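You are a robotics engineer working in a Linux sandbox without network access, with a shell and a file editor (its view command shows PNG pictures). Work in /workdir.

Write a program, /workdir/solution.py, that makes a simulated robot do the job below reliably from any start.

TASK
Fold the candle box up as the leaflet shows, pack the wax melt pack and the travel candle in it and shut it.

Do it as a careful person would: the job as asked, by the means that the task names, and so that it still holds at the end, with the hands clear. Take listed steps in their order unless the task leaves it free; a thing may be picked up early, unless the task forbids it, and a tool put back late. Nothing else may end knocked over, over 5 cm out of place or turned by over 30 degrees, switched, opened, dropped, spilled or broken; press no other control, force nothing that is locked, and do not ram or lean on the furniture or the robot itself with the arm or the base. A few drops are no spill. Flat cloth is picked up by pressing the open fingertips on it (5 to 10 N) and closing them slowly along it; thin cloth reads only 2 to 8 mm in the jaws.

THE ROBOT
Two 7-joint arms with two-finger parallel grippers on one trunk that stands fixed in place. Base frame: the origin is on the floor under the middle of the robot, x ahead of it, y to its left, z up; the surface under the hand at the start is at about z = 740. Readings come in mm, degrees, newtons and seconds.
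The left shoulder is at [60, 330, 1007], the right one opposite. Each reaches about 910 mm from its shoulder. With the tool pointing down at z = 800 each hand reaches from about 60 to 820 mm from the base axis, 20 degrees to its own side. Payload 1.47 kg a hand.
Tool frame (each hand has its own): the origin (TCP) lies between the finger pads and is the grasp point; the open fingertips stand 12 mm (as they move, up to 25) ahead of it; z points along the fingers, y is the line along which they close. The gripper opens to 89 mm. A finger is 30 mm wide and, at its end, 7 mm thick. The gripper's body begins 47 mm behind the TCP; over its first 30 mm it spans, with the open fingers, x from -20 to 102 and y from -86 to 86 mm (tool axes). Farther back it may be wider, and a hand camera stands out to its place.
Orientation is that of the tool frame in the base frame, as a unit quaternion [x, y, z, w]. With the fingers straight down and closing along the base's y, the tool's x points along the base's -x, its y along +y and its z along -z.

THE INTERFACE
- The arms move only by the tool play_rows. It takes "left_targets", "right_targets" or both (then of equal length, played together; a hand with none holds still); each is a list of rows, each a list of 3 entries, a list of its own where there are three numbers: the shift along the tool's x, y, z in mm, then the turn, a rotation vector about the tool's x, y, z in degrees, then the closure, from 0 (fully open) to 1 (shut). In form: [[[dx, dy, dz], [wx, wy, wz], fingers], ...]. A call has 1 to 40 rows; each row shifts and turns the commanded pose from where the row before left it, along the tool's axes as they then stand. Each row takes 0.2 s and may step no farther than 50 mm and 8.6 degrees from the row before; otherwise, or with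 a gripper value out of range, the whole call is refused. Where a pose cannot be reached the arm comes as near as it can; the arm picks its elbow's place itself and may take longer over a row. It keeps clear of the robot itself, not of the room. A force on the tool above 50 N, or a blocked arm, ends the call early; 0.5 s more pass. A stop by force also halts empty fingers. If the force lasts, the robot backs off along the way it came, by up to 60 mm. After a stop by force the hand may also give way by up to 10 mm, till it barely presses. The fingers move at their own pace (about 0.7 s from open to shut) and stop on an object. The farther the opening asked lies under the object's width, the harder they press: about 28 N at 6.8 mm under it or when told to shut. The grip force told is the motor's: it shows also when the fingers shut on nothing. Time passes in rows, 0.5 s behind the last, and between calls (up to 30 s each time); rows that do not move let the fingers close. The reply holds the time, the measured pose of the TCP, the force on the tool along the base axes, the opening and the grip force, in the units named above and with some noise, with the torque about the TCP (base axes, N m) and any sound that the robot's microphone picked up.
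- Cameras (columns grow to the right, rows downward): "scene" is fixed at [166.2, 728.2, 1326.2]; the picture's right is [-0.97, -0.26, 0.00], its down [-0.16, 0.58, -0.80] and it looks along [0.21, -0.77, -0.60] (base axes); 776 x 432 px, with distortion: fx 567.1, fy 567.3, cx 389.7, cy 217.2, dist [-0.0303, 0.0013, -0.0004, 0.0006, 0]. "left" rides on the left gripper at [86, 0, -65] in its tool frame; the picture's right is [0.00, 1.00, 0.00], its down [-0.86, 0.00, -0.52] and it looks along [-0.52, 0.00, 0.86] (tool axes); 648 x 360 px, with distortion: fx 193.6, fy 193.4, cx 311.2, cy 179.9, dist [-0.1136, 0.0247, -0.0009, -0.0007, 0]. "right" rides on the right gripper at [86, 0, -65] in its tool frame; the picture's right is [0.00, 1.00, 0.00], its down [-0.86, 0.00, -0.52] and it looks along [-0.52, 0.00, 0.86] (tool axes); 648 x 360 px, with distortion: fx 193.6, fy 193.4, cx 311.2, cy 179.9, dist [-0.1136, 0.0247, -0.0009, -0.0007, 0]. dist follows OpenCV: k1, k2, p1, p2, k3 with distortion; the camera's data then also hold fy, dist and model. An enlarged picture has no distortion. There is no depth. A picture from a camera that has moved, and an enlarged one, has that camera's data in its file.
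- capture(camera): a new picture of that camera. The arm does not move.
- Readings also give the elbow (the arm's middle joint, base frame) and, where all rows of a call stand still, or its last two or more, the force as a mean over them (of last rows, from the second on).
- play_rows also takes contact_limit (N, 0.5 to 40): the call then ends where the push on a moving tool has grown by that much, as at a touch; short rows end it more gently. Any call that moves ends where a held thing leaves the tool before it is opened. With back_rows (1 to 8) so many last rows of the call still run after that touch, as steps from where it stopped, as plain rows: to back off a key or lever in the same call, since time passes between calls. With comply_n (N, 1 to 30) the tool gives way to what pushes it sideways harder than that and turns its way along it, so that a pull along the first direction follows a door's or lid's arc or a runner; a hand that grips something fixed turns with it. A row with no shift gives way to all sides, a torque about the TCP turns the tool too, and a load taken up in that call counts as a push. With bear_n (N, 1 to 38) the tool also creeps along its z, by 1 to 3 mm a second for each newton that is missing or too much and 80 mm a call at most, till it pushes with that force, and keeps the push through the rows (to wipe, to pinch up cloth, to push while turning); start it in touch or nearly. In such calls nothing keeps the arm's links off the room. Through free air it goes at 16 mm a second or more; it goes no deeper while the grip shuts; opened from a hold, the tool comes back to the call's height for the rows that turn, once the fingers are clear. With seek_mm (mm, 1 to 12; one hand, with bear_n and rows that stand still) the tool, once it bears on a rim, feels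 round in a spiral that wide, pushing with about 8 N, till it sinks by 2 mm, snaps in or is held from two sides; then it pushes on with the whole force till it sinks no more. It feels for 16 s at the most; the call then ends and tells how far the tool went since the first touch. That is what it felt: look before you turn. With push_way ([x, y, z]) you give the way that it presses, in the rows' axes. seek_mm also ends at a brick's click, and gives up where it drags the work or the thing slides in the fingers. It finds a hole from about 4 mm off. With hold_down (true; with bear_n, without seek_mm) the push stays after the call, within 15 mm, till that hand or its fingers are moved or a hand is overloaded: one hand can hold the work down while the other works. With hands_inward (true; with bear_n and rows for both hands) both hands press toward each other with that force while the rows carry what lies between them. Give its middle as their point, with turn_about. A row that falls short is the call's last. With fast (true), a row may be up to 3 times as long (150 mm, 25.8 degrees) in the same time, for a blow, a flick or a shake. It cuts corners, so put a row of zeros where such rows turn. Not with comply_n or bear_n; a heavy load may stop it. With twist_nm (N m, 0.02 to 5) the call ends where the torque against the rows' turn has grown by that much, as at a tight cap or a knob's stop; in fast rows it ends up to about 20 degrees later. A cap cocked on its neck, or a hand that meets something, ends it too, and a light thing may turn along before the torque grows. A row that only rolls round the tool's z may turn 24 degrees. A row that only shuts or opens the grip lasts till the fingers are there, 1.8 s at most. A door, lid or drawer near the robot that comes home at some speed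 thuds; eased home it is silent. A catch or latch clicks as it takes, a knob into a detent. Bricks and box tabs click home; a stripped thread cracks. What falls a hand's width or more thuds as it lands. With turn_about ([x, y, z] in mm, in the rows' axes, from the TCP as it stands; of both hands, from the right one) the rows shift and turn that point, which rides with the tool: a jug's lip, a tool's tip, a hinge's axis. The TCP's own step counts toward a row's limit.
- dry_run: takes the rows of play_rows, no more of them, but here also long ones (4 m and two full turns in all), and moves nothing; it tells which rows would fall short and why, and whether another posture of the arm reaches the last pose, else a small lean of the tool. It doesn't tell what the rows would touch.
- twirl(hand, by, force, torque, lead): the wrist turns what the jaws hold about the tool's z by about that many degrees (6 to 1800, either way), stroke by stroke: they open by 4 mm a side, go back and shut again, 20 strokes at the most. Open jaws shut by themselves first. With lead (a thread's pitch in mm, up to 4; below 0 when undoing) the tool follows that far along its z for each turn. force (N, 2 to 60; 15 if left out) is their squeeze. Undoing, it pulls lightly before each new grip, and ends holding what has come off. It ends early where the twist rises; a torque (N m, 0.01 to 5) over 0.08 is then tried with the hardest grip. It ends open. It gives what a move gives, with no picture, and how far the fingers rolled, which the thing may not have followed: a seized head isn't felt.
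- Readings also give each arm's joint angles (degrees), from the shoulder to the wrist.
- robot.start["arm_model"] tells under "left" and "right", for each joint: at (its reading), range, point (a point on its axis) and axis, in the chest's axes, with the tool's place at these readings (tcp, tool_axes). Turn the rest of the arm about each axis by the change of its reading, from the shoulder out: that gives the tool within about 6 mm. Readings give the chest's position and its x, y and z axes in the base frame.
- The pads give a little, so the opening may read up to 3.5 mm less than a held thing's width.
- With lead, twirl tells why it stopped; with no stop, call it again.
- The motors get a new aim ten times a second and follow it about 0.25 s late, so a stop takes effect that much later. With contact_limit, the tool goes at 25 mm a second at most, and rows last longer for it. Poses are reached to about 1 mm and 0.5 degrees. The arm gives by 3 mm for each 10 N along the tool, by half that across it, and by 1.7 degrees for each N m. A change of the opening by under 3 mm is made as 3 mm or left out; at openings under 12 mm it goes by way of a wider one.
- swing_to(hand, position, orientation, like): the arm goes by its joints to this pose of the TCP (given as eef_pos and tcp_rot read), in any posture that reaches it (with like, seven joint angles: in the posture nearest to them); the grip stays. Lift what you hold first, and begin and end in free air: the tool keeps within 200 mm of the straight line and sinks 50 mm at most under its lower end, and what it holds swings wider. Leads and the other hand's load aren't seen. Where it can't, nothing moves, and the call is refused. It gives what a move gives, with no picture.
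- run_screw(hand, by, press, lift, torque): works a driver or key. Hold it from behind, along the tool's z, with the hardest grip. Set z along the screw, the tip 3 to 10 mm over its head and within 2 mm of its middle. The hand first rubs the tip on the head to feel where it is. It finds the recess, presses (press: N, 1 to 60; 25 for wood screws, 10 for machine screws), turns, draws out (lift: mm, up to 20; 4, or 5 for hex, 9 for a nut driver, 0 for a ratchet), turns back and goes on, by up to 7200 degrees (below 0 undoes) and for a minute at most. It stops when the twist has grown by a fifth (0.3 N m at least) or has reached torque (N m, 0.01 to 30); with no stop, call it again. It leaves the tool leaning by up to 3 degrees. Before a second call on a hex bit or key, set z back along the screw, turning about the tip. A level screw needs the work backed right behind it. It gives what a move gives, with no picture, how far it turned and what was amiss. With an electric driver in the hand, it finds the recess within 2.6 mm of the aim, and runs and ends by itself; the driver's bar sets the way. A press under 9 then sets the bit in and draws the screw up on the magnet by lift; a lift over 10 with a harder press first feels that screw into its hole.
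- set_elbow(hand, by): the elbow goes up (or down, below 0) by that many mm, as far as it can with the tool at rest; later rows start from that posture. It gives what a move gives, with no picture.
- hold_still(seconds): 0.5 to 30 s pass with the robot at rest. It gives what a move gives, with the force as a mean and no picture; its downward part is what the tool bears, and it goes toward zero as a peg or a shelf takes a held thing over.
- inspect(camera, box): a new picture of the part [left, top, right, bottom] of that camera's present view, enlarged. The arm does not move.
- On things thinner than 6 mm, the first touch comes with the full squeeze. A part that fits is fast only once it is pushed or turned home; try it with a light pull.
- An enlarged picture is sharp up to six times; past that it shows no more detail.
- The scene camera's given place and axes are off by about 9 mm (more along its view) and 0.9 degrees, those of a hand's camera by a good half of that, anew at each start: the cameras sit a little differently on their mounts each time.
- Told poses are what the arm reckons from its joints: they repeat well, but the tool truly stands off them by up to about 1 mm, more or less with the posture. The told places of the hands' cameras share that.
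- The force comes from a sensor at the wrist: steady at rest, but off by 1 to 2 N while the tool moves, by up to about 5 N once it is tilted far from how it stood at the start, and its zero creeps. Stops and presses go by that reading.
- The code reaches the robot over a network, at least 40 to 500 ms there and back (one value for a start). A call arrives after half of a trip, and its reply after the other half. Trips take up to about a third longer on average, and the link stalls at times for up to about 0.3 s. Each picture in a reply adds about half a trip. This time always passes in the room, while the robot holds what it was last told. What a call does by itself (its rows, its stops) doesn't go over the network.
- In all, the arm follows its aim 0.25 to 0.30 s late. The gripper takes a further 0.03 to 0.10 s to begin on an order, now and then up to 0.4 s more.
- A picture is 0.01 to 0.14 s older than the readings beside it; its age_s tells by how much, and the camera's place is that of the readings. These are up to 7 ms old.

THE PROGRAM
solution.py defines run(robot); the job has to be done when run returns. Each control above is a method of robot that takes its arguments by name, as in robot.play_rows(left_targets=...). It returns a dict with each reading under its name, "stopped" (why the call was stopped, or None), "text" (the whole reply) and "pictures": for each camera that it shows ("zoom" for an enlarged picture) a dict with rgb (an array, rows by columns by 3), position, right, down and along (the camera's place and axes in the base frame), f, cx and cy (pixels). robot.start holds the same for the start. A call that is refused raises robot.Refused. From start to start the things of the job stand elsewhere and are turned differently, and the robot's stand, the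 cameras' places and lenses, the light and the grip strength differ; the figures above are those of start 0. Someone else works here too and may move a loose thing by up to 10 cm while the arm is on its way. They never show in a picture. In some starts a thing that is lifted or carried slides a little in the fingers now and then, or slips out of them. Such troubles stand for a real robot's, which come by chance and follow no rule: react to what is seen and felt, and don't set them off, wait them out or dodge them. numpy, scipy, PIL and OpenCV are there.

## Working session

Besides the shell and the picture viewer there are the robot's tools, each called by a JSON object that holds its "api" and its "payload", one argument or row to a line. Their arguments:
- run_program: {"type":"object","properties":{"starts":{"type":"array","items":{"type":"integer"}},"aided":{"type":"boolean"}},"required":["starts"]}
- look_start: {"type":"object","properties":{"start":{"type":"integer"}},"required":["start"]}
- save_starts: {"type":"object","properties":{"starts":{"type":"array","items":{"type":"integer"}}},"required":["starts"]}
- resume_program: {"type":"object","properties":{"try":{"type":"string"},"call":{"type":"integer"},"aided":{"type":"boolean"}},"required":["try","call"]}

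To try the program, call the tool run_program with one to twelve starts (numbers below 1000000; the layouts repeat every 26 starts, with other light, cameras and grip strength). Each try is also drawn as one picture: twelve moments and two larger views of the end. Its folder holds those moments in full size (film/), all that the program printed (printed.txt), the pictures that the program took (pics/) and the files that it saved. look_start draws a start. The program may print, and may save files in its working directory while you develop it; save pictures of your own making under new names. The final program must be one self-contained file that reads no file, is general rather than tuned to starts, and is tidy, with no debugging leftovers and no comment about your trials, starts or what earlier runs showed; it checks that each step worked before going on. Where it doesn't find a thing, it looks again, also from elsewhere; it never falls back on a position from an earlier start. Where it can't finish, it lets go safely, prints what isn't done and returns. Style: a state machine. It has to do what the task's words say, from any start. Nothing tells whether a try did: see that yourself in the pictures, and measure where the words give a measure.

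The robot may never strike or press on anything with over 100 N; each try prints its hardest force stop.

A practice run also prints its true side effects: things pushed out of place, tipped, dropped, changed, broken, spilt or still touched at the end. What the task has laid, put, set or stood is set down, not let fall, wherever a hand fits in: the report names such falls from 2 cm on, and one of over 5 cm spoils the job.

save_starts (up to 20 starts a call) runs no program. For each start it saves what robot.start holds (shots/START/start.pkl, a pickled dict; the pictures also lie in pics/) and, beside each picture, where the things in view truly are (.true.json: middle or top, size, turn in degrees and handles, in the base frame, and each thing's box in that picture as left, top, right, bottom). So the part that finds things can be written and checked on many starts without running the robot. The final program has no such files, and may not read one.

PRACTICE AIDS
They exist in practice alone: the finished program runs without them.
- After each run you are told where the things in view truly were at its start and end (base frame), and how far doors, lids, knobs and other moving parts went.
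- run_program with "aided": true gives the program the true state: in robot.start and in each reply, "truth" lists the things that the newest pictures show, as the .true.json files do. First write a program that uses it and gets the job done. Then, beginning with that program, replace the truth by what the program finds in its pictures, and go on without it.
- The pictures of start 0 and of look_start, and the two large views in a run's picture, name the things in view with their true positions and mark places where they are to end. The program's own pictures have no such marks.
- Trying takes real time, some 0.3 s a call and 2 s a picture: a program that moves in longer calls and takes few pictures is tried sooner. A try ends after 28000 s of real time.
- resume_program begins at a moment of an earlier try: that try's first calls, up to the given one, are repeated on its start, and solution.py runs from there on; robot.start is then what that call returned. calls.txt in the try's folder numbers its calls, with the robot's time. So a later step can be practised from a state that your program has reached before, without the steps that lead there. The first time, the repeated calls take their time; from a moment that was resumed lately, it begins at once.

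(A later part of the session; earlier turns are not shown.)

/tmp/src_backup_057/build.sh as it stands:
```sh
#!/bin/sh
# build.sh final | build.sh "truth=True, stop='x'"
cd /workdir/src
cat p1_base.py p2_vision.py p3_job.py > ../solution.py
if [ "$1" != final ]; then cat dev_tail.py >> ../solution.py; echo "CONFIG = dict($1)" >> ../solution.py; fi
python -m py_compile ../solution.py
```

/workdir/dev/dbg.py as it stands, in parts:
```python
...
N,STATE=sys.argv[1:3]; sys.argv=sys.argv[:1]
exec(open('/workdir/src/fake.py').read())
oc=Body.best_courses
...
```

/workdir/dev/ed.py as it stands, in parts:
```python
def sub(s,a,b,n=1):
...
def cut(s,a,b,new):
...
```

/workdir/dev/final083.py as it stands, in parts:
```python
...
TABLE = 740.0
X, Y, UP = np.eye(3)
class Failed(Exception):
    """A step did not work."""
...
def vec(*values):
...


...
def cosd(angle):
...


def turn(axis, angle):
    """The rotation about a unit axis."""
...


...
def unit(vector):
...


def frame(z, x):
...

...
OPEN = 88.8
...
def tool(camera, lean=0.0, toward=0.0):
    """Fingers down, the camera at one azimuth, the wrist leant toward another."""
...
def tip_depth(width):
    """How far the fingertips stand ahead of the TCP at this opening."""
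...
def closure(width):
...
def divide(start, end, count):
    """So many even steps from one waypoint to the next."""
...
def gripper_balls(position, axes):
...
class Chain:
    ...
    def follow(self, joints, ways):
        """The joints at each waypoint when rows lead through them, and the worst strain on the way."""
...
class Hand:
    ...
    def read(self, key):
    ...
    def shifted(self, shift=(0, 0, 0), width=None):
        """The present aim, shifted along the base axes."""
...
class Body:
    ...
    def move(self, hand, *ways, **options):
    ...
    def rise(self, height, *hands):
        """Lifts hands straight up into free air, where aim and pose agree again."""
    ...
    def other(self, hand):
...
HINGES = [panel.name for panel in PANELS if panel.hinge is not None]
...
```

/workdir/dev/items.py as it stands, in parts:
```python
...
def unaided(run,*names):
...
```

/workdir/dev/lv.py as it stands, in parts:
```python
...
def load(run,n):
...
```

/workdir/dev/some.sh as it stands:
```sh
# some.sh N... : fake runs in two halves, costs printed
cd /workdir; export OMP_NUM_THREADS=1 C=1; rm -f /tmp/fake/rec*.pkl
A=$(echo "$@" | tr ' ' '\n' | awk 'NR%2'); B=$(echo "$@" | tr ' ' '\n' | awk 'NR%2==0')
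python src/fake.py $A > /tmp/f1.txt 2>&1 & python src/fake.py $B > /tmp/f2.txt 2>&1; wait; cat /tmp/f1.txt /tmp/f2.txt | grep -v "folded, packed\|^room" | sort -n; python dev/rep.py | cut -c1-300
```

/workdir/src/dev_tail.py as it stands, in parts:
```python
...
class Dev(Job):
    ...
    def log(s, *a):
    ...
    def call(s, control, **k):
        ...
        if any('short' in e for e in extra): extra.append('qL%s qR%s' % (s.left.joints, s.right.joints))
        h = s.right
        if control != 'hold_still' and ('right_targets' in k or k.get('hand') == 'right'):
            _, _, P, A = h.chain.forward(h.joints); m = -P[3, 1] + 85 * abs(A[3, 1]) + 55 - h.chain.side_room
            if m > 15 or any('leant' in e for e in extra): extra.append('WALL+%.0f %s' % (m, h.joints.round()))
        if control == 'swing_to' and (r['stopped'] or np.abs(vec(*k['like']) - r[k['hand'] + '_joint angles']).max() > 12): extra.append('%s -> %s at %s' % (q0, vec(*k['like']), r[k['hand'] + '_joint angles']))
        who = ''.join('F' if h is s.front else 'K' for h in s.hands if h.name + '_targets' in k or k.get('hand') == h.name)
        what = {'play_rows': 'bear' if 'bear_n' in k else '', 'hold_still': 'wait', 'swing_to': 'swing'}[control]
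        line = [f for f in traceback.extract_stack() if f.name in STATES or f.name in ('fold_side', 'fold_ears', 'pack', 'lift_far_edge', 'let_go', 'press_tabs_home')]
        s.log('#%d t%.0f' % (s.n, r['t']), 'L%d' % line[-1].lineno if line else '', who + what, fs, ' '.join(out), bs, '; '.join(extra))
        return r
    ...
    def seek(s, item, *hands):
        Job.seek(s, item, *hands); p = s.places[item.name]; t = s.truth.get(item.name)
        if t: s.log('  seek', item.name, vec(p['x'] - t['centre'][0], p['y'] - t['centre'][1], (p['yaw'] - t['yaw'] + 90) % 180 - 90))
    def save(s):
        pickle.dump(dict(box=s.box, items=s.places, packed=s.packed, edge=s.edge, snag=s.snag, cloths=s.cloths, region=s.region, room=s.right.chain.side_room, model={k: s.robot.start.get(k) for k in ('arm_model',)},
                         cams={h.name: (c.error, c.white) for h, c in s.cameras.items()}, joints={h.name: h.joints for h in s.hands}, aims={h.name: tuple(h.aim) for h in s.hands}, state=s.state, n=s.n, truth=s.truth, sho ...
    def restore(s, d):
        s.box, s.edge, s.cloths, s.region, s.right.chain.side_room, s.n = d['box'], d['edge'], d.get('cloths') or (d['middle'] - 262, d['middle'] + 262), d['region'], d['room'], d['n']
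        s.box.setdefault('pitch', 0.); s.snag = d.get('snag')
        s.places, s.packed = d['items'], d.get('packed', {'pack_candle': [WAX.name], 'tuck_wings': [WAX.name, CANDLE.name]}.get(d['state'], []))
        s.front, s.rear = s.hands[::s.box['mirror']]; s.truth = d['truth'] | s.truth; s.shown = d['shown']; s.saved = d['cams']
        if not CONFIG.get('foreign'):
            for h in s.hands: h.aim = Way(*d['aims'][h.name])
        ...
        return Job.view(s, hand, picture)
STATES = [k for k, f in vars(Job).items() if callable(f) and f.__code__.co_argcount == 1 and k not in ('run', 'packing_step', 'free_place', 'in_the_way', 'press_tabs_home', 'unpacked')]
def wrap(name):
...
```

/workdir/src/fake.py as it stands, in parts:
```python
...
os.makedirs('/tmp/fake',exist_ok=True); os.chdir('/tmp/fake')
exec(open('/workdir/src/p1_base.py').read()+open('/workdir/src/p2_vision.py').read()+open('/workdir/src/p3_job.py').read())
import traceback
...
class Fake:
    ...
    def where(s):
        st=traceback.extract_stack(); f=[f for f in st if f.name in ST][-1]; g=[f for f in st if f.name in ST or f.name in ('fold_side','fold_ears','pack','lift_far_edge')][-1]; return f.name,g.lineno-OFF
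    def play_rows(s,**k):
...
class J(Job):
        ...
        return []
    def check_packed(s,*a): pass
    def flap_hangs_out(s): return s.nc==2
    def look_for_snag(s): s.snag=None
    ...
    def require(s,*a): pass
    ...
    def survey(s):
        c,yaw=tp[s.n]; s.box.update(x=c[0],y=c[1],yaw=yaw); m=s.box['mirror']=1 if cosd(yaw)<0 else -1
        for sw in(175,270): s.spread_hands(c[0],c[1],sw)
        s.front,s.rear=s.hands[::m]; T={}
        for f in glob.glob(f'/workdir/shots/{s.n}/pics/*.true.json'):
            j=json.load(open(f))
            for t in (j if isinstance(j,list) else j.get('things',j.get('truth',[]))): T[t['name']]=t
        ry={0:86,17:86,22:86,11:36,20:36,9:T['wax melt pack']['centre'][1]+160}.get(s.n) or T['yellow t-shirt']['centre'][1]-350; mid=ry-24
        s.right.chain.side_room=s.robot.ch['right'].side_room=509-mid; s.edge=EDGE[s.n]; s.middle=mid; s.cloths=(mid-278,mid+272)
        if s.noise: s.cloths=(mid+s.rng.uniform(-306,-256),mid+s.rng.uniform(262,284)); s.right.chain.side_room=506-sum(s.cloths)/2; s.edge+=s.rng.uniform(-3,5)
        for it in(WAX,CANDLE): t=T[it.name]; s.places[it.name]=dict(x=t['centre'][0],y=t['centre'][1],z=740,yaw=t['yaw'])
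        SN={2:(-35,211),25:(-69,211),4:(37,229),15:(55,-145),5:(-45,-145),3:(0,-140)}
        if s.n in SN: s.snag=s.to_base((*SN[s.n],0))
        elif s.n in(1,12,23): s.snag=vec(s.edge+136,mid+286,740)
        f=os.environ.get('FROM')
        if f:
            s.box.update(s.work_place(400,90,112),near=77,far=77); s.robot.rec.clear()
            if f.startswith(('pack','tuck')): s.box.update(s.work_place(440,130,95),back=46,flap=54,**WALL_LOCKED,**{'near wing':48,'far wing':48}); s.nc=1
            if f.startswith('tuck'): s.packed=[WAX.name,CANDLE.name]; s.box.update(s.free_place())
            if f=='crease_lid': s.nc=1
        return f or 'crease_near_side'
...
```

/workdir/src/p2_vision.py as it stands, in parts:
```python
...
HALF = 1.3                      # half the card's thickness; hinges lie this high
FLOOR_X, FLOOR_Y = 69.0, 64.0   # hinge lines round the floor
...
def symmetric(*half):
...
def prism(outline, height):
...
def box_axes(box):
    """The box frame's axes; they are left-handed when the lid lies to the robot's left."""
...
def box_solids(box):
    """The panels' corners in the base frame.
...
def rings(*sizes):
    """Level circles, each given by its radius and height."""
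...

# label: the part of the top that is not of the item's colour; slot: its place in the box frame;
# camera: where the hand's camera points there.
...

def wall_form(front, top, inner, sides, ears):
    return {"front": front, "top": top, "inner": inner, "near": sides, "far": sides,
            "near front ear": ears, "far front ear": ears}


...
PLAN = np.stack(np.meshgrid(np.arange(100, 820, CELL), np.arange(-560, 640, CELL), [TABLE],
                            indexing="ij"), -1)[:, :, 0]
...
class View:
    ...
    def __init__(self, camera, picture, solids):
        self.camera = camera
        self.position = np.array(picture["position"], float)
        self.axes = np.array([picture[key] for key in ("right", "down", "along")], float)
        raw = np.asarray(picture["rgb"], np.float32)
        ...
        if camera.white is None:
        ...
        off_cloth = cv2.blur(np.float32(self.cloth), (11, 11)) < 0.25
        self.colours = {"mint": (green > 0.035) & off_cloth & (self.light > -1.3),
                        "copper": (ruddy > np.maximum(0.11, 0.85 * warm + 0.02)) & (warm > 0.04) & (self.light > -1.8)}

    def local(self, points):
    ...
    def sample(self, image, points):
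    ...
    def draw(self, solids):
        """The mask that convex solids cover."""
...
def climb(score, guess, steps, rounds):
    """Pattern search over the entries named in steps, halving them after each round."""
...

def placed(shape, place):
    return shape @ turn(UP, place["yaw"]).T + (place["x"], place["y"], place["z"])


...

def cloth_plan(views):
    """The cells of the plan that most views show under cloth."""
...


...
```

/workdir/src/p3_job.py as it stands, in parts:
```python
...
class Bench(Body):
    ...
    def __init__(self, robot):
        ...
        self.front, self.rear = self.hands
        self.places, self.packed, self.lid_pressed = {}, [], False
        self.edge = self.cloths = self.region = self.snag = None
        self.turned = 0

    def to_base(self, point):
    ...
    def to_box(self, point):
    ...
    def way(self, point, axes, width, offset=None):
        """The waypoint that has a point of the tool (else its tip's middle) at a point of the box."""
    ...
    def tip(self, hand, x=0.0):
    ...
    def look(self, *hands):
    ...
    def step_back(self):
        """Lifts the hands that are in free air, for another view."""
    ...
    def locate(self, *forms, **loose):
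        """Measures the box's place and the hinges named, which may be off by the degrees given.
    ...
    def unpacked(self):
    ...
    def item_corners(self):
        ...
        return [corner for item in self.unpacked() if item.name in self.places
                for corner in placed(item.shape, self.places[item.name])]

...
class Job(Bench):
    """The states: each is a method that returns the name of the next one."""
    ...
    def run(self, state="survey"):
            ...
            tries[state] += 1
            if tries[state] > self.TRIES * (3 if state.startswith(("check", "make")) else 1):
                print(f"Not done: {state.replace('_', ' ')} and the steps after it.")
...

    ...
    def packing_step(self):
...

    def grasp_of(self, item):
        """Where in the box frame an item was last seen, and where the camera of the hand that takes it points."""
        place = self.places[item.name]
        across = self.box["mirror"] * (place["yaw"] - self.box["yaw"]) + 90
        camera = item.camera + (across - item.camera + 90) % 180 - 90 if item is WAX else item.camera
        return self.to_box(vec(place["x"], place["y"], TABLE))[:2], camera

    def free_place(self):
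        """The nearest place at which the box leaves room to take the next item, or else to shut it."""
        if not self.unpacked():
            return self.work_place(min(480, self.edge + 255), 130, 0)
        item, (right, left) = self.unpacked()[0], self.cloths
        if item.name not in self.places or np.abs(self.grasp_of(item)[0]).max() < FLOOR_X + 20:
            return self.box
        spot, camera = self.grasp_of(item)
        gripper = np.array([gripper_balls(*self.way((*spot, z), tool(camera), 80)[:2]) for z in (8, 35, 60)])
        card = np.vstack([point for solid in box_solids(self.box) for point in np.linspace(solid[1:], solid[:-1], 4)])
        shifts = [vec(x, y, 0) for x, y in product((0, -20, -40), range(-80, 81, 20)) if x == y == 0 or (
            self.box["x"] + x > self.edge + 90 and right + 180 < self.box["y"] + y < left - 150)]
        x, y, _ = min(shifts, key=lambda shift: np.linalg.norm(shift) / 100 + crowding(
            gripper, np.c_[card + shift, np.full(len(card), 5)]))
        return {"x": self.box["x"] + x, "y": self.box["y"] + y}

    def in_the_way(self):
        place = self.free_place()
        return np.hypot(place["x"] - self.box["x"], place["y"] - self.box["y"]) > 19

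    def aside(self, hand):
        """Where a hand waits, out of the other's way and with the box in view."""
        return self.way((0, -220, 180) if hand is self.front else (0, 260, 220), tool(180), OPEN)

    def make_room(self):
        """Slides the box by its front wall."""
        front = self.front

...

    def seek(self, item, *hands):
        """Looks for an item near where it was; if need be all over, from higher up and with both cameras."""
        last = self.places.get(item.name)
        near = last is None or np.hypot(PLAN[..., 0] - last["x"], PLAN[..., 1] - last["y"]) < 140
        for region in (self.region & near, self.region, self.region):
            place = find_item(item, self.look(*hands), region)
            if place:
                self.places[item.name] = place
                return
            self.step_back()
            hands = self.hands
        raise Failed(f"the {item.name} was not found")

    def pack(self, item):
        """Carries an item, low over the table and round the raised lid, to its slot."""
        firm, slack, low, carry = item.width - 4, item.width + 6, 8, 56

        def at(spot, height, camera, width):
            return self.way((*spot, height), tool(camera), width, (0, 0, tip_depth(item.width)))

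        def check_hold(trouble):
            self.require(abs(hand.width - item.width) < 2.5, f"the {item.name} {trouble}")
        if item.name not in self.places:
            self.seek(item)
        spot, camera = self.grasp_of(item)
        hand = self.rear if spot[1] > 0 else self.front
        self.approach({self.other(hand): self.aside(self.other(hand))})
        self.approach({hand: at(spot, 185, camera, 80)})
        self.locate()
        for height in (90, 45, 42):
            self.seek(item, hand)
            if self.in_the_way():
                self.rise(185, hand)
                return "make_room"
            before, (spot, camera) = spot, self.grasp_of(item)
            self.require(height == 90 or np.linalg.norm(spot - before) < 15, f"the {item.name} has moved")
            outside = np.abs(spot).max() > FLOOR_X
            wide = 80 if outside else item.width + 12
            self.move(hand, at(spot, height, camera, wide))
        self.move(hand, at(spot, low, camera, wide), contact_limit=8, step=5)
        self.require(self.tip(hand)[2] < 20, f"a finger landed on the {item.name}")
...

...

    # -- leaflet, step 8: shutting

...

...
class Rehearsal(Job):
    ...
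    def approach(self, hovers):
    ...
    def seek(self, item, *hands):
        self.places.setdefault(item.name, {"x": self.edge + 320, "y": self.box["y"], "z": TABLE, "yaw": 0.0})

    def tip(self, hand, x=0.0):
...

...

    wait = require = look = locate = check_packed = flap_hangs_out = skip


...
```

```bash
cd /workdir && mkdir -p dev/good083 && cp src/p*.py dev/good083/ && python - <<'E'
exec(open('/workdir/dev/ed.py').read())
p='/workdir/src/p2_vision.py'; s=open(p).read()
s=sub(s,'''        self.colours = {"mint": (green > 0.035) & off_cloth & (self.light > -1.3),
                        "copper": (ruddy > np.maximum(0.11, 0.85 * warm + 0.02)) & (warm > 0.04) & (self.light > -1.8)}
''','''        redder_than_card = ruddy > np.maximum(0.11, 0.05 + 0.8 * warm - 0.02 * self.light)
        self.colours = {"mint": (green > 0.035) & off_cloth & (self.light > -1.3),
                        "copper": redder_than_card & (warm > 0.04) & (self.light > -1.8)}
''')
s=cut(s,'# label: the part of the top','\n\ndef wall_form','''# shape: round the item's middle; label: the part of the top that is not of the item's colour;
# slot: its place in the box frame; camera: where the hand's camera points there.
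Item = namedtuple("Item", "name colour shape label width slot camera")
WAX = Item("wax melt pack", "mint", prism(symmetric((25, -46), (25, 46)), 24) - 12 * UP, None, 50, (24, 5), -90)
CANDLE = Item("travel candle", "copper", rings((25, -14), (27, 9), (25.5, 14)), rings((23, 14)), 54, (-33, 5), 180)
LEVEL = {"yaw": 0.0, "roll": 0.0, "pitch": 0.0}
''')
s=cut(s,'def placed(shape, place):','def cloth_plan','''def attitude(place):
    """An item's axes: across its width, along its length and out of its top."""
    return turn(UP, place["yaw"]) @ turn(Y, place["roll"]) @ turn(X, place["pitch"])


def placed(item, place, points=None):
    """The corners, or other points, of an item that rests with its lowest corner at the place's z."""
    axes = attitude(place)
    middle = (place["x"], place["y"], place["z"] - (item.shape @ axes[2]).min())
    return (item.shape if points is None else points) @ axes.T + middle


def screens_between(solids, eye, point):
    """The panels that have an eye on one side and a point on the other."""
    def side(solid, place):
        return (place - solid[0]) @ (solid[len(solid) // 2] - solid[0]) > 0
    return [solid for solid in solids if side(solid, eye) != side(solid, point)]


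def find_item(item, views, region, base=TABLE, fallen_at=None):
    """The item's place within a region of the plan, or None if it isn't to be seen there.

    If it may have fallen at a box, it may also lie tipped, and partly behind that box's panels.
    """
    masks = [view.colours[item.colour] & view.seen for view in views]
    halfway = PLAN + UP * (base - TABLE + (25 if fallen_at else 14))
    plan = sum(view.sample(mask, halfway) for view, mask in zip(views, masks))
    density = (cv2.GaussianBlur(plan, (0, 0), 5) - cv2.GaussianBlur(plan, (0, 0), 12)) * region
    panels = box_solids(fallen_at) if fallen_at else []

    def overlap(telling, place):
        both = either = 0
        solid = placed(item, place)
        for view, coloured, known in zip(views, masks, telling):
            inner = view.draw([solid]) > 0
            outer = view.draw([1.8 * solid - 0.8 * solid.mean(axis=0)]) > 0
            if item.label is not None:
                label = placed(item, place, item.label)
                if (view.position - label[0]) @ attitude(place)[:, 2] > 0:
                    inner &= view.draw([label]) == 0
            both += np.count_nonzero(inner & coloured)
            either += np.count_nonzero((inner & known) | (outer & coloured))
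        return both / (either + 30)

    best, top = None, 0.45
    for _ in range(6):
        cell = np.unravel_index(density.argmax(), density.shape)
        if density[cell] < 0.02:
            break
        cv2.circle(density, (int(cell[1]), int(cell[0])), 15, 0, cv2.FILLED)
        telling = [mask | ((view.card | (view.seen & (view.light > -1.1)))
                           & (view.draw(screens_between(panels, view.position, halfway[cell])) == 0))
                   for view, mask in zip(views, masks)]
        guess = {**LEVEL, "x": PLAN[cell][0], "y": PLAN[cell][1], "z": base}
        place, value = fit_item(item, partial(overlap, telling), guess, bool(fallen_at))
        if value > top and max(view.sample(view.seen, placed(item, place)[None]).mean() for view in views) > 0.8:
            best, top = place, value
    return best


def fit_item(item, score, guess, may_be_tipped):
    """An item's best place near a guess, and its score; a tipped one has to be clearly better."""
    if item is CANDLE:
        steps, tips = {"x": 6, "y": 6}, {"yaw": 16, "pitch": 16}
        level = [{"x": guess["x"] + x, "y": guess["y"] + y} for x, y in product(range(-27, 28, 9), repeat=2)]
        tipped = [{"yaw": yaw, "pitch": pitch} for yaw, pitch in product(range(0, 360, 45), (45, 90, 150))]
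    else:
        steps, tips = {"x": 12, "y": 12, "yaw": 12}, {"roll": 16, "pitch": 16}
        level = [{"yaw": yaw} for yaw in range(0, 180, 20)]
        tipped = [{"roll": roll, "pitch": pitch} for roll, pitch in product((-40, 0, 40, 90), (-20, 0, 20))]
    place, value = climb(score, max(({**guess, **seed} for seed in level), key=score), steps, 5)
    if not may_be_tipped:
        return place, value
    rough = sorted((climb(score, {**place, **seed}, steps, 1) for seed in tipped), key=lambda fit: -fit[1])
    fine = max((climb(score, seed, {**steps, **tips}, 5) for seed, _ in rough[:4]), key=lambda fit: fit[1])
    return fine if fine[1] > value + 0.05 else (place, value)


''')
open(p,'w').write(s)

p='/workdir/src/p3_job.py'; s=open(p).read()
s=sub(s,'''        self.places, self.packed, self.lid_pressed = {}, [], False
''','''        self.places, self.handled, self.packed, self.lid_pressed = {}, [], [], False
''')
s=sub(s,'placed(item.shape, self.places[item.name])]','placed(item, self.places[item.name])]')
s=sub(s,'state.startswith(("check", "make"))','state.startswith(("check", "make", "pack"))')
s=cut(s,'    def grasp_of(self, item):','    def free_place','''    def grasp_of(self, item):
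        """An item's middle in the box frame, and the axes of the hand as it takes it and as it sets it down.

        The hand leans for an item that lies tipped, so that it comes to lie level again.
        """
        place = self.places[item.name]
        across, _, top = attitude(place).T @ box_axes(self.box)
        if item is CANDLE and abs(top[2]) > cosd(20):
            across = Y
        upright = unit(UP - across * across[2])
        camera = np.cross(upright, across)
        camera *= np.sign(camera @ (cosd(item.camera), -1, 0))
        tipped = np.degrees(np.arctan2(top @ camera, top @ upright))
        tipped -= 180 * np.sign(tipped) * (abs(tipped) > 125)
        lean = np.clip(tipped, -25, 25)
        return (self.to_box(placed(item, place, np.zeros(3))), frame(-upright, camera) @ turn(Y, -lean),
                tool(item.camera) @ turn(Y, np.clip(tipped - lean, -30, 30)))

    def at_item(self, item, middle, axes, width, back=0):
        """The waypoint for holding an item with its middle at a point, or drawn back from there."""
        return self.way(middle, axes, width, (0, 0, tip_depth(item.width) - 5 + back))

    def corners_of(self, item):
        return np.array([self.to_box(corner) for corner in placed(item, self.places[item.name])])

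    def lies_in_box(self, item):
        return np.all(np.abs(self.corners_of(item)).max(axis=0) < (FLOOR_X + 4, FLOOR_Y + 4, 37))

    def lies_packed(self, item):
        """Whether an item is in the box, and leaves half of it free if another is to follow."""
        across = self.corners_of(item)[:, 0]
        return self.lies_in_box(item) and (item is CANDLE or min(-across.min(), across.max()) < 5)

''')
s=sub(s,'''        spot, camera = self.grasp_of(item)
        gripper = np.array([gripper_balls(*self.way((*spot, z), tool(camera), 80)[:2]) for z in (8, 35, 60)])
''','''        middle, axes, _ = self.grasp_of(item)
        gripper = np.array([gripper_balls(*self.way(middle + z * UP, axes, 80)[:2]) for z in (-5, 22, 47)])
''')
s=cut(s,'    def seek(self, item, *hands):','    # -- leaflet, step 8','''    def seek(self, item, *hands):
        """Looks for an item near where it was; if need be all over, from higher up and with both cameras."""
        last = self.places.get(item.name)
        near = last is None or np.hypot(PLAN[..., 0] - last["x"], PLAN[..., 1] - last["y"]) < 140
        for region in (self.region & near, self.region, self.region):
            place = find_item(item, self.look(*hands), region, TABLE, self.box if item.name in self.handled else None)
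            if place:
                self.places[item.name] = place
                return
            self.step_back()
            hands = self.hands
        raise Failed(f"the {item.name} was not found")

    def pack(self, item):
        """Comes down on an item, looking again and again where it lies, and stows it."""
        if item.name not in self.places:
            self.seek(item)
        middle, axes, _ = self.grasp_of(item)
        hand = self.rear if middle[1] > 0 else self.front
        self.approach({self.other(hand): self.aside(self.other(hand))})
        self.approach({hand: self.at_item(item, vec(*middle[:2], 190), axes, 80)})
        self.locate()
        for back, allowed in ((82, 50), (37, 15), (34, 15)):
            self.seek(item, hand)
            before, (middle, axes, _) = middle, self.grasp_of(item)
            if self.in_the_way() or np.linalg.norm(middle - before) > allowed:
                break
            if back < 50 and self.lies_packed(item):
                self.packed.append(item.name)
                break
            wide = 80 if np.abs(middle).max() > FLOOR_X + 30 else item.width + 12
            self.move(hand, self.at_item(item, middle, axes, wide, back))
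        else:
            self.stow(item, hand, wide)
        self.rise(200, hand)
        return "make_room" if self.in_the_way() else self.packing_step()

    def stow(self, item, hand, wide):
        """Takes an item and carries it, low over the table and round the raised lid, to its slot."""
        firm, slack = item.width - 4, item.width + 6
        middle, taking, setting = self.grasp_of(item)
        x, y = item.slot
        if item is CANDLE and self.grasp_of(WAX)[0][0] < 0:
            x = -x

        def carried(spot, axes=setting, height=middle[2] + 48, width=firm):
            return self.at_item(item, vec(*spot, height), axes, width)

        def check_hold(trouble):
            self.require(abs(hand.width - item.width) < 2.5, f"the {item.name} {trouble}")
        self.move(hand, self.at_item(item, middle, taking, wide), contact_limit=8, step=5)
        self.handled.append(item.name)
        self.require(self.tip(hand)[2] < middle[2] + 7, f"a finger was stopped above the {item.name}")
        self.move(hand, *[self.at_item(item, middle, taking, firm)] * 4)
        self.move(hand, carried(middle[:2], taking), step=13)
        check_hold("is not in the fingers")
        start = hand.aim
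        self.locate()
        route = [carried((x, y))]
        if middle[1] > 50:
            route[:0] = [carried((min(middle[0], -165), middle[1]), taking), carried((-155, 50)), carried((-110, y))]
        self.move(hand, *route)
        check_hold("slipped out")
        self.move(hand, carried((x, y), height=11), contact_limit=3, step=4)
        if self.tip(hand)[2] > 29:
            self.move(hand, *route[::-1], start)
            self.require(False, f"the {item.name} did not reach the box's floor")
        self.move(hand, *[hand.shifted(width=slack)] * 3)
        self.move(hand, carried((x, y), height=75, width=slack), step=20)
        self.move(hand, carried((30, y), tool(item.camera), 125, OPEN))
        self.check_packed(item, hand)
        self.packed.append(item.name)

    def check_packed(self, item, hand):
        place = find_item(item, self.look(hand), self.region, TABLE + 2 * HALF)
        self.require(place, f"the {item.name} is not to be seen in the box")
        self.places[item.name] = place
        self.require(self.lies_in_box(item), f"the {item.name} is not in the box")

''')
s=sub(s,'''{"x": self.edge + 320, "y": self.box["y"], "z": TABLE, "yaw": 0.0})''','''{**LEVEL, "x": self.edge + 320, "y": self.box["y"], "z": TABLE})''')
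s=sub(s,'wait = require = look = locate = check_packed = flap_hangs_out = skip','wait = require = look = locate = lies_packed = check_packed = flap_hangs_out = skip')
open(p,'w').write(s)

p='/workdir/src/fake.py'; s=open(p).read()
s=sub(s,"z=740,yaw=t['yaw'])","z=740,yaw=t['yaw'],roll=0,pitch=0)")
s=sub(s,"    def check_packed(s,*a): pass\n","    def check_packed(s,item,hand): p=s.to_base((*item.slot,0)); s.places[item.name].update(x=p[0],y=p[1],yaw=s.box['yaw'])\n")
s=sub(s,"'fold_ears','pack','lift_far_edge')","'fold_ears','pack','stow','lift_far_edge')")
open(p,'w').write(s)
E
cat dev/rep.py | head -40; ls runs/082_start329 | grep state; grep "==" runs/082_start329/log.txt
```

```text
"report on fake records: worst cases per state"
import sys,pickle,glob; sys.path.insert(0,'/workdir/dev')
exec(open('/workdir/src/p1_base.py').read())
src=open('/workdir/dev/armfit.py').read(); exec(src[src.index('def parts'):src.index('def gap')])
from multiprocessing import Pool
np.set_printoptions(precision=0,suppress=True,linewidth=200)
def gap(a,b,skip=None):
    G=np.linalg.norm(a[:,None,:3]-b[None,:,:3],axis=2)-a[:,None,3]-b[None,:,3]+1000*((a[:,None,4]==8)&(b[None,:,4]==8))
    i,j=np.unravel_index(G.argmin(),G.shape); return G[i,j],N[int(a[i,4])][:4],N[int(b[j,4])][:4]
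def one(f):
    d=pickle.load(open(f,'rb')); n=int(f.split('rec')[1][:-4]); st=pickle.load(open(f'/workdir/shots/{n%26}/start.pkl','rb')); ch=[Chain(st,h) for h in('left','right')]; out={}
    def put(*k,v,x): out[k]=min(out.get(k,(1e9,)),(round(float(v)),n,x))
    last=[None,None]; S=[None,None]
    for i,(state,line,ql,qr,wl,wr) in enumerate(d['rec']):
        if i%2 and i+1<len(d['rec']) and d['rec'][i+1][1]==line: continue
        for k,(q,w) in enumerate(((ql,wl),(qr,wr))):
            if last[k] is not None and np.array_equal(last[k],q): continue
            last[k]=q; F=ch[k].forward(q); S[k]=parts(F,1-2*k); m=np.minimum(q-ch[k].low,ch[k].high-q); t='LR'[k]
            if line>0:
                put(state,'lim',v=m.min(),x=f'{t}{m.argmin()+1}:{line}'); put(state,'j4',v=180-q[3],x=f'{t}:{line}')
                own=np.vstack([S[k][S[k][:,4]<=1],[(*(F[2][1]-z*UP),60,0) for z in(0,80,160,240)]]); g=gap(own,S[k][S[k][:,4]>=5]); put(state,'self',v=g[0],x=f'{t}{g[2]}:{line}')
            put(state,'mast',v=(np.linalg.norm(S[k][:,:2]-MAST,axis=1)-S[k][:,3]).min()-25,x=f'{t}:{line}')
            if k: pp,RR,P,A=F; put(state,'wall',v=551-d['middle']-(max(-P[3,1]+85*abs(A[3,1]),-P[5,1]+15,-(pp-280*RR[:,2])[1])+55),x=f':{line}')
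        g=gap(*S); put(state,'gap' if line>0 else 'swinggap',v=g[0],x=f'{g[1]}-{g[2]}:{line}')
    return out,d,n
if __name__=='__main__':
    R=Pool(2).map(one,sorted(glob.glob('/tmp/fake/rec*.pkl'))); T={}
    for out,d,n in R:
        for k,v in out.items(): T.setdefault(k,[]).append(v)
    LIM=dict(mast=18,lim=12,j4=10,wall=20,gap=22,swinggap=0,self=30)
    for k,v in T.items():
        v=sorted(v); b=[x for x in v if x[0]<LIM[k[1]]]
        if b: print(k[0],k[1],len(b),' '.join('%d#%d(%s)'%x for x in b[:5]))
    print('COSTS',' '.join('%d#%d(%s %s)'%(c,n,st,h) for c,n,st,h in sorted([(c[2],n,c[0],c[1]) for o,d,n in R for c in d['costs'] if c[2]>60])[::-1][:12]))
    for o,d,n in R:
        if d['bad']: print('UNREACHABLE',n,sorted(set(d['bad'])))
    print(len(R),'t',np.mean([d['t'] for o,d,n in R]),'swings',np.mean([len(d['sw']) for o,d,n in R]))
state_000.pkl
state_008.pkl
state_035.pkl
state_054.pkl
state_078.pkl
state_095.pkl
state_119.pkl
state_139.pkl
state_177.pkl
state_184.pkl
state_217.pkl
state_239.pkl
state_261.pkl
state_291.pkl
state_295.pkl
state_310.pkl
state_314.pkl
state_315.pkl
state_328.pkl
state_332.pkl
== survey #0 t0 real0 
== crease_near_side #8 t18 real31 
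== fold_near_side #35 t67 real113 
== crease_far_side #54 t110 real199 
== fold_far_side #78 t152 real309 
== fold_front_ears #95 t186 real384 
== fold_back_ears #119 t248 real538 
== fold_front_wall #139 t300 real677 
== check_front_wall #177 t376 real943 
== crease_lid #184 t385 real959 
== pack_wax #217 t459 real1113 
== pack_candle #239 t486 real1147 
== tuck_wings #261 t513 real1180 
== check_lid #291 t574 real1279 
== tuck_flap #295 t578 real1285 
== check_lid #310 t608 real1337 
== flap_hangs_out #314 t613 real1343 
== press_lid #315 t613 real1344 
== check_lid #328 t646 real1390 
== flap_hangs_out #332 t650 real1396 
```

```bash
cd /workdir && python - <<'E'
exec(open('/workdir/dev/ed.py').read())
p='/workdir/src/p3_job.py'; s=open(p).read()
s=sub(s,"self.lid_pressed = {}, [], [], False","self.lid_pressed = {}, [], {}, False")
s=sub(s,"self.packed.append(item.name)","self.packed[item.name] = self.grasp_of(item)[0]",2)
s=sub(s,"""                self.packed[item.name] = self.grasp_of(item)[0]
                break""","""                self.packed[item.name] = middle
                break""")
s=sub(s,"if item is CANDLE and self.grasp_of(WAX)[0][0] < 0:","if any(other[0] * x > 0 for other in self.packed.values()):")
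open(p,'w').write(s)
p='/workdir/src/fake.py'; s=open(p).read()
s=sub(s,"s.packed=[WAX.name,CANDLE.name]","s.packed={WAX.name:X,CANDLE.name:-X}")
open(p,'w').write(s)
p='/workdir/src/dev_tail.py'; s=open(p).read()
s=sub(s,"        s.front, s.rear = s.hands[::s.box['mirror']]; s.truth","        s.places = {k: {**LEVEL, **v} for k, v in s.places.items()}; s.packed = s.packed if isinstance(s.packed, dict) else {k: -X for k in s.packed}\n        s.front, s.rear = s.hands[::s.box['mirror']]; s.truth")
s=sub(s,"'fold_ears', 'pack', 'lift_far_edge'","'fold_ears', 'pack', 'stow', 'lift_far_edge'")
s=cut(s,"        if t: s.log('  seek'","    def save",'''        if t: s.log('  seek%d' % s.nlook, item.name[:3], s.to_box(vec(*t['centre'])), 'tilt %s' % t.get('tilt'), 'err', placed(item, p, np.zeros(3)) - t['centre'], vec((p['yaw'] - t['yaw'] + 90) % 180 - 90, p['roll'], p['pitch']))
    def play(s, paths, **o):
        drops = CONFIG.get('drops'); item = (s.unpacked() or [None])[0]; hand = list(paths)[0]
        if drops and item and s.state.startswith('pack') and len(s.handled) and s.handled[-1] == item.name and s.handled.count(item.name) == 1 and not o and len(paths) == 1:
            ways = paths[hand]; a, b = s.to_box((hand.aim if len(ways) == 1 else ways[-2]).position), s.to_box(ways[-1].position)
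            if a[0] < -95 and b[0] > -40 and abs(hand.width - item.width) < 3:
                x = drops[item is CANDLE]; x = x if np.isscalar(x) else np.random.default_rng(int(abs(s.box['x'] * 1000))).uniform(*x)
                share = min((x - a[0]) / (b[0] - a[0]), .99); mid = divide(hand.aim if len(ways) == 1 else ways[-2], ways[-1], 100)[int(share * 100)]
                s.log('DROP', item.name, round(x)); paths = {hand: [*ways[:-1], mid, ways[-1]._replace(closure=closure(item.width + 8))]}
        return Job.play(s, paths, **o)
''')
s=sub(s,"'press_tabs_home', 'unpacked')]","'press_tabs_home', 'unpacked', 'flap_hangs_out')]")
open(p,'w').write(s)
E
time FROM=pack_wax STOP=tuck_wings sh dev/some.sh 0 1 3 5 6 7 8 9 10 11 12 13 14 15 16 17 18 19 20 21 22 23 24
```

```text
0 ppL0 ppR6* mmR0 mmL1 ppL0 ppR0 ppR6* ppL1 mmR0 mmL1
1 ppL0 ppR0 mmR6* mmL1 ppL0 ppR3 ppR0 ppL1 mmR0 mmL2
3 ppL0 ppR9* ppR0 ppL4 mmR0 mmL0
5 ppL0 ppR8* ppR0 ppL1 mmR0 mmL2
6 ppL0 ppR6* ppR0 ppL3 mmR0 mmL0
7 ppL0 ppR0 mmR6* mmL8 ppL0 ppR3 ppR1 ppL8 mmR0 mmL9
8 ppL0 ppR1 ppR0 ppL3 mmR0 mmL0
9 ppL0 ppR0 mmR0 mmL0 ppL0 ppR1 ppR0 ppL0 mmR0 mmL0
10 ppL0 ppR6* mmR6* mmL12 ppL0 ppR1 ppR2 ppL9 mmR2 mmL8*
11 ppL0 ppR9* ppR0 ppL1 mmR0 mmL4
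12 ppL0 ppR1 ppR6* ppL6 mmR0 mmL11
13 ppL0 ppR6* mmR6* mmL2 ppL0 ppR1 ppR2 ppL4 mmR2 mmL9
14 ppL0 ppR6 ppR0 ppL1 mmR0 mmL0
15 ppL0 ppR6* ppR0 ppL2 mmR0 mmL1
16 ppL3 ppR23* ppR3 ppL17*
17 ppL3 ppR22 ppR3 ppL14*
18 ppL0 ppR6* mmR6* mmL11 ppL0 ppR2 ppR0 ppL6 mmR0 mmL11
19 ppL0 ppR0 ppR0 ppL1 mmR0 mmL8
20 ppL0 ppR29 mmL0 mmR1 ppR5* ppL0 mmL0 mmR0
21 ppL0 ppR7* ppR0 ppL2 mmR0 mmL0
22 ppL1 ppR11* ppR6* ppL6* mmR0 mmL0
23 ppL0 ppR7* mmR0 mmL2 ppL0 ppR2 ppR0 ppL0 mmR0 mmL1
24 ppL0 ppR15 ppR0 ppL5
pack_wax lim 1 7#20(R7:753)
COSTS 18785#6(survey R) 8472#21(survey R) 6306#8(survey R) 1299#11(survey R) 1099#5(survey R) 832#20(survey R) 335#3(survey R) 252#9(survey R) 178#9(survey L) 83#6(survey R) 80#9(survey R)
23 t 94.13043478260872 swings 1.434782608695652
real	0m33.110s
user	0m52.657s
sys	0m0.541s
```

```bash
cd /workdir && cat > /tmp/t1.py <<'E'
import sys; sys.path.insert(0,'/workdir/dev')
from items import *
# flat items from old runs, found in both modes
for run in ('082_start329','082_start336','082_start331'):
    for f in sorted(glob.glob(f'/workdir/runs/{run}/look_*.pkl')):
        n=int(f[-7:-4]); L=pickle.load(open(f,'rb'))
        if not L['state'].startswith('pack') or len(L['shots'])!=1: continue
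        L=load(run,n); item=WAX if L['state']=='pack_wax' else CANDLE; t=L['truth'][item.name]
        region=np.hypot(PLAN[...,0]-t['centre'][0],PLAN[...,1]-t['centre'][1])<140
        out=[]
        for box in (None,L['true']):
            t0=time.time(); p=find_item(item,L['views'],region,TABLE,box)
            out.append('None' if p is None else '%s %s %.1fs'%(placed(item,p,np.zeros(3))-t['centre'],vec(p['roll'],p['pitch']),time.time()-t0))
        print(run[-3:],n,item.name[:3],t['centre'][2],*out)
v=unaided('083_start227','302_right','306_left')
box=dict.fromkeys([*HINGES,'rise','pitch','x','y','yaw'],0.); box['mirror']=1
for vs in ([v[0]],[v[1]],v):
    p=find_item(CANDLE,vs,(PLAN[...,0]<600)&(np.abs(PLAN[...,1])<200),TABLE,box); print(p)
E
OMP_NUM_THREADS=1 python /tmp/t1.py
```

```text
329 26 wax 752.0 [0.2 1.  0. ] [0. 0.] 0.1s [0.5 0.5 0. ] [0. 0.] 0.5s
329 27 wax 752.0 [0.8 1.5 0. ] [0. 0.] 0.1s [1.2 1.8 0. ] [0. 0.] 0.5s
329 28 wax 752.0 [0.8 0.8 0. ] [0. 0.] 0.1s [0.8 0.8 0. ] [0. 0.] 0.5s
329 30 wax 755.0 [ 1.  -0.5 -3. ] [0. 0.] 0.0s [ 0.8 -1.  -3. ] [0. 0.] 0.2s
329 32 tra 754.0 [-0.9  0.5  0. ] [0. 0.] 0.0s [-1.   0.5  0. ] [0. 0.] 0.3s
329 33 tra 754.0 [-1.6  0.1  0. ] [0. 0.] 0.0s [-1.4  0.1  0. ] [0. 0.] 0.2s
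329 34 tra 754.0 [-1.4  0.   0. ] [0. 0.] 0.1s [-1.1  0.1  0. ] [0. 0.] 0.3s
329 36 tra 757.0 [-3.   0.9 -3. ] [0. 0.] 0.0s [-2.2  0.4 -3. ] [0. 0.] 0.2s
336 26 wax 752.0 [0. 0. 0.] [0. 0.] 0.1s [ 2.   2.2 11.6] [ 2. 14.] 0.5s
336 27 wax 752.0 [0.8 0.8 0. ] [0. 0.] 0.1s [1.2 0.8 2.4] [ 0. -3.] 0.6s
336 28 wax 752.0 [0.5 0.2 0. ] [0. 0.] 0.1s [1.  0.2 0. ] [0. 0.] 0.5s
336 30 wax 755.0 [ 1.   0.5 -3. ] [0. 0.] 0.0s [ 1.  -0.8 -3. ] [0. 0.] 0.2s
336 32 tra 754.0 [-1.5  1.4  0. ] [0. 0.] 0.0s [-1.2  1.2  0. ] [0. 0.] 0.3s
336 33 tra 754.0 [-2.   0.6  0. ] [0. 0.] 0.0s [-2.   0.6  0. ] [0. 0.] 0.2s
336 34 tra 754.0 [-2.   0.5  0. ] [0. 0.] 0.1s [-2.1  0.6  0. ] [0. 0.] 0.6s
336 37 tra 754.0 [0.2 0.9 0. ] [0. 0.] 0.1s [0.4 0.8 0. ] [0. 0.] 0.5s
336 38 tra 754.0 [-1.5  1.1  0. ] [0. 0.] 0.1s [-1.6  0.8  0. ] [0. 0.] 0.6s
336 39 tra 754.0 [-1.9  0.1  0. ] [0. 0.] 0.1s [-0.1 -0.1  1.7] [0. 4.] 0.6s
336 41 tra 757.0 [-3.   1.4 -3. ] [0. 0.] 0.0s [-4.2  1.9 -0.1] [0. 7.] 0.2s
331 26 wax 752.0 [0. 1. 0.] [0. 0.] 0.1s [0.2 0.2 0. ] [0. 0.] 0.4s
331 27 wax 752.0 [-0.2  0.8  0. ] [0. 0.] 0.1s [0. 1. 0.] [0. 0.] 0.4s
331 28 wax 752.0 [-0.8  0.   0. ] [0. 0.] 0.1s [-0.5  0.2  0. ] [0. 0.] 0.6s
331 30 wax 755.0 [ 0.8 -1.5 -3. ] [0. 0.] 0.1s [ 0.8 -1.  -3. ] [0. 0.] 0.4s
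331 32 tra 754.0 [ 1.4 -0.8  0. ] [0. 0.] 0.0s [ 1.6 -0.8  0. ] [0. 0.] 0.2s
331 33 tra 754.0 [ 1.2 -0.8  0. ] [0. 0.] 0.0s [ 0.9 -0.2  0. ] [0. 0.] 0.3s
331 34 tra 754.0 [ 0.9 -0.6  0. ] [0. 0.] 0.1s [ 0.8 -0.6  0. ] [0. 0.] 0.3s
331 36 tra 757.0 [-0.4 -0.1 -3. ] [0. 0.] 0.1s [-0.4 -0.1 -3. ] [0. 0.] 0.2s
{'yaw': np.float64(269.0), 'roll': 0.0, 'pitch': np.float64(86.0), 'x': np.float64(340.5), 'y': np.float64(70.75), 'z': 740.0}
{'yaw': np.float64(276.0), 'roll': 0.0, 'pitch': np.float64(94.0), 'x': np.float64(341.625), 'y': np.float64(69.125), 'z': 740.0}
{'yaw': 270, 'roll': 0.0, 'pitch': 90, 'x': np.float64(340.5), 'y': np.float64(70.125), 'z': 740.0}
```

```bash
cd /workdir && python - <<'E'
exec(open('/workdir/dev/ed.py').read())
p='/workdir/src/p2_vision.py'; s=open(p).read()
s=sub(s,'''    fine = max((climb(score, seed, {**steps, **tips}, 5) for seed, _ in rough[:4]), key=lambda fit: fit[1])
    return fine if fine[1] > value + 0.05 else (place, value)
''','''    fine, top = max((climb(score, seed, {**steps, **tips}, 5) for seed, _ in rough[:4]), key=lambda fit: fit[1])
    return (fine, top) if top > value + 0.05 and attitude(fine)[2, 2] < cosd(15) else (place, value)
''')
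open(p,'w').write(s)
p='/workdir/src/p3_job.py'; s=open(p).read()
s=sub(s,"abs(top[2]) > cosd(20)","abs(top[2]) > cosd(15)")
open(p,'w').write(s)
E
sh src/build.sh "truth=False, tries=2, stop='tuck_wings', drops=((-85,-40),(-85,-40))"; sh dev/some.sh 22 230 | tail -5
```

```text
tuck_wings lim 1 9#22(L4:844)
tuck_wings j4 1 8#22(L:844)
tuck_wings self 1 19#230(Llink:844)
COSTS 
2 t 668.6000000000005 swings 11.0
```

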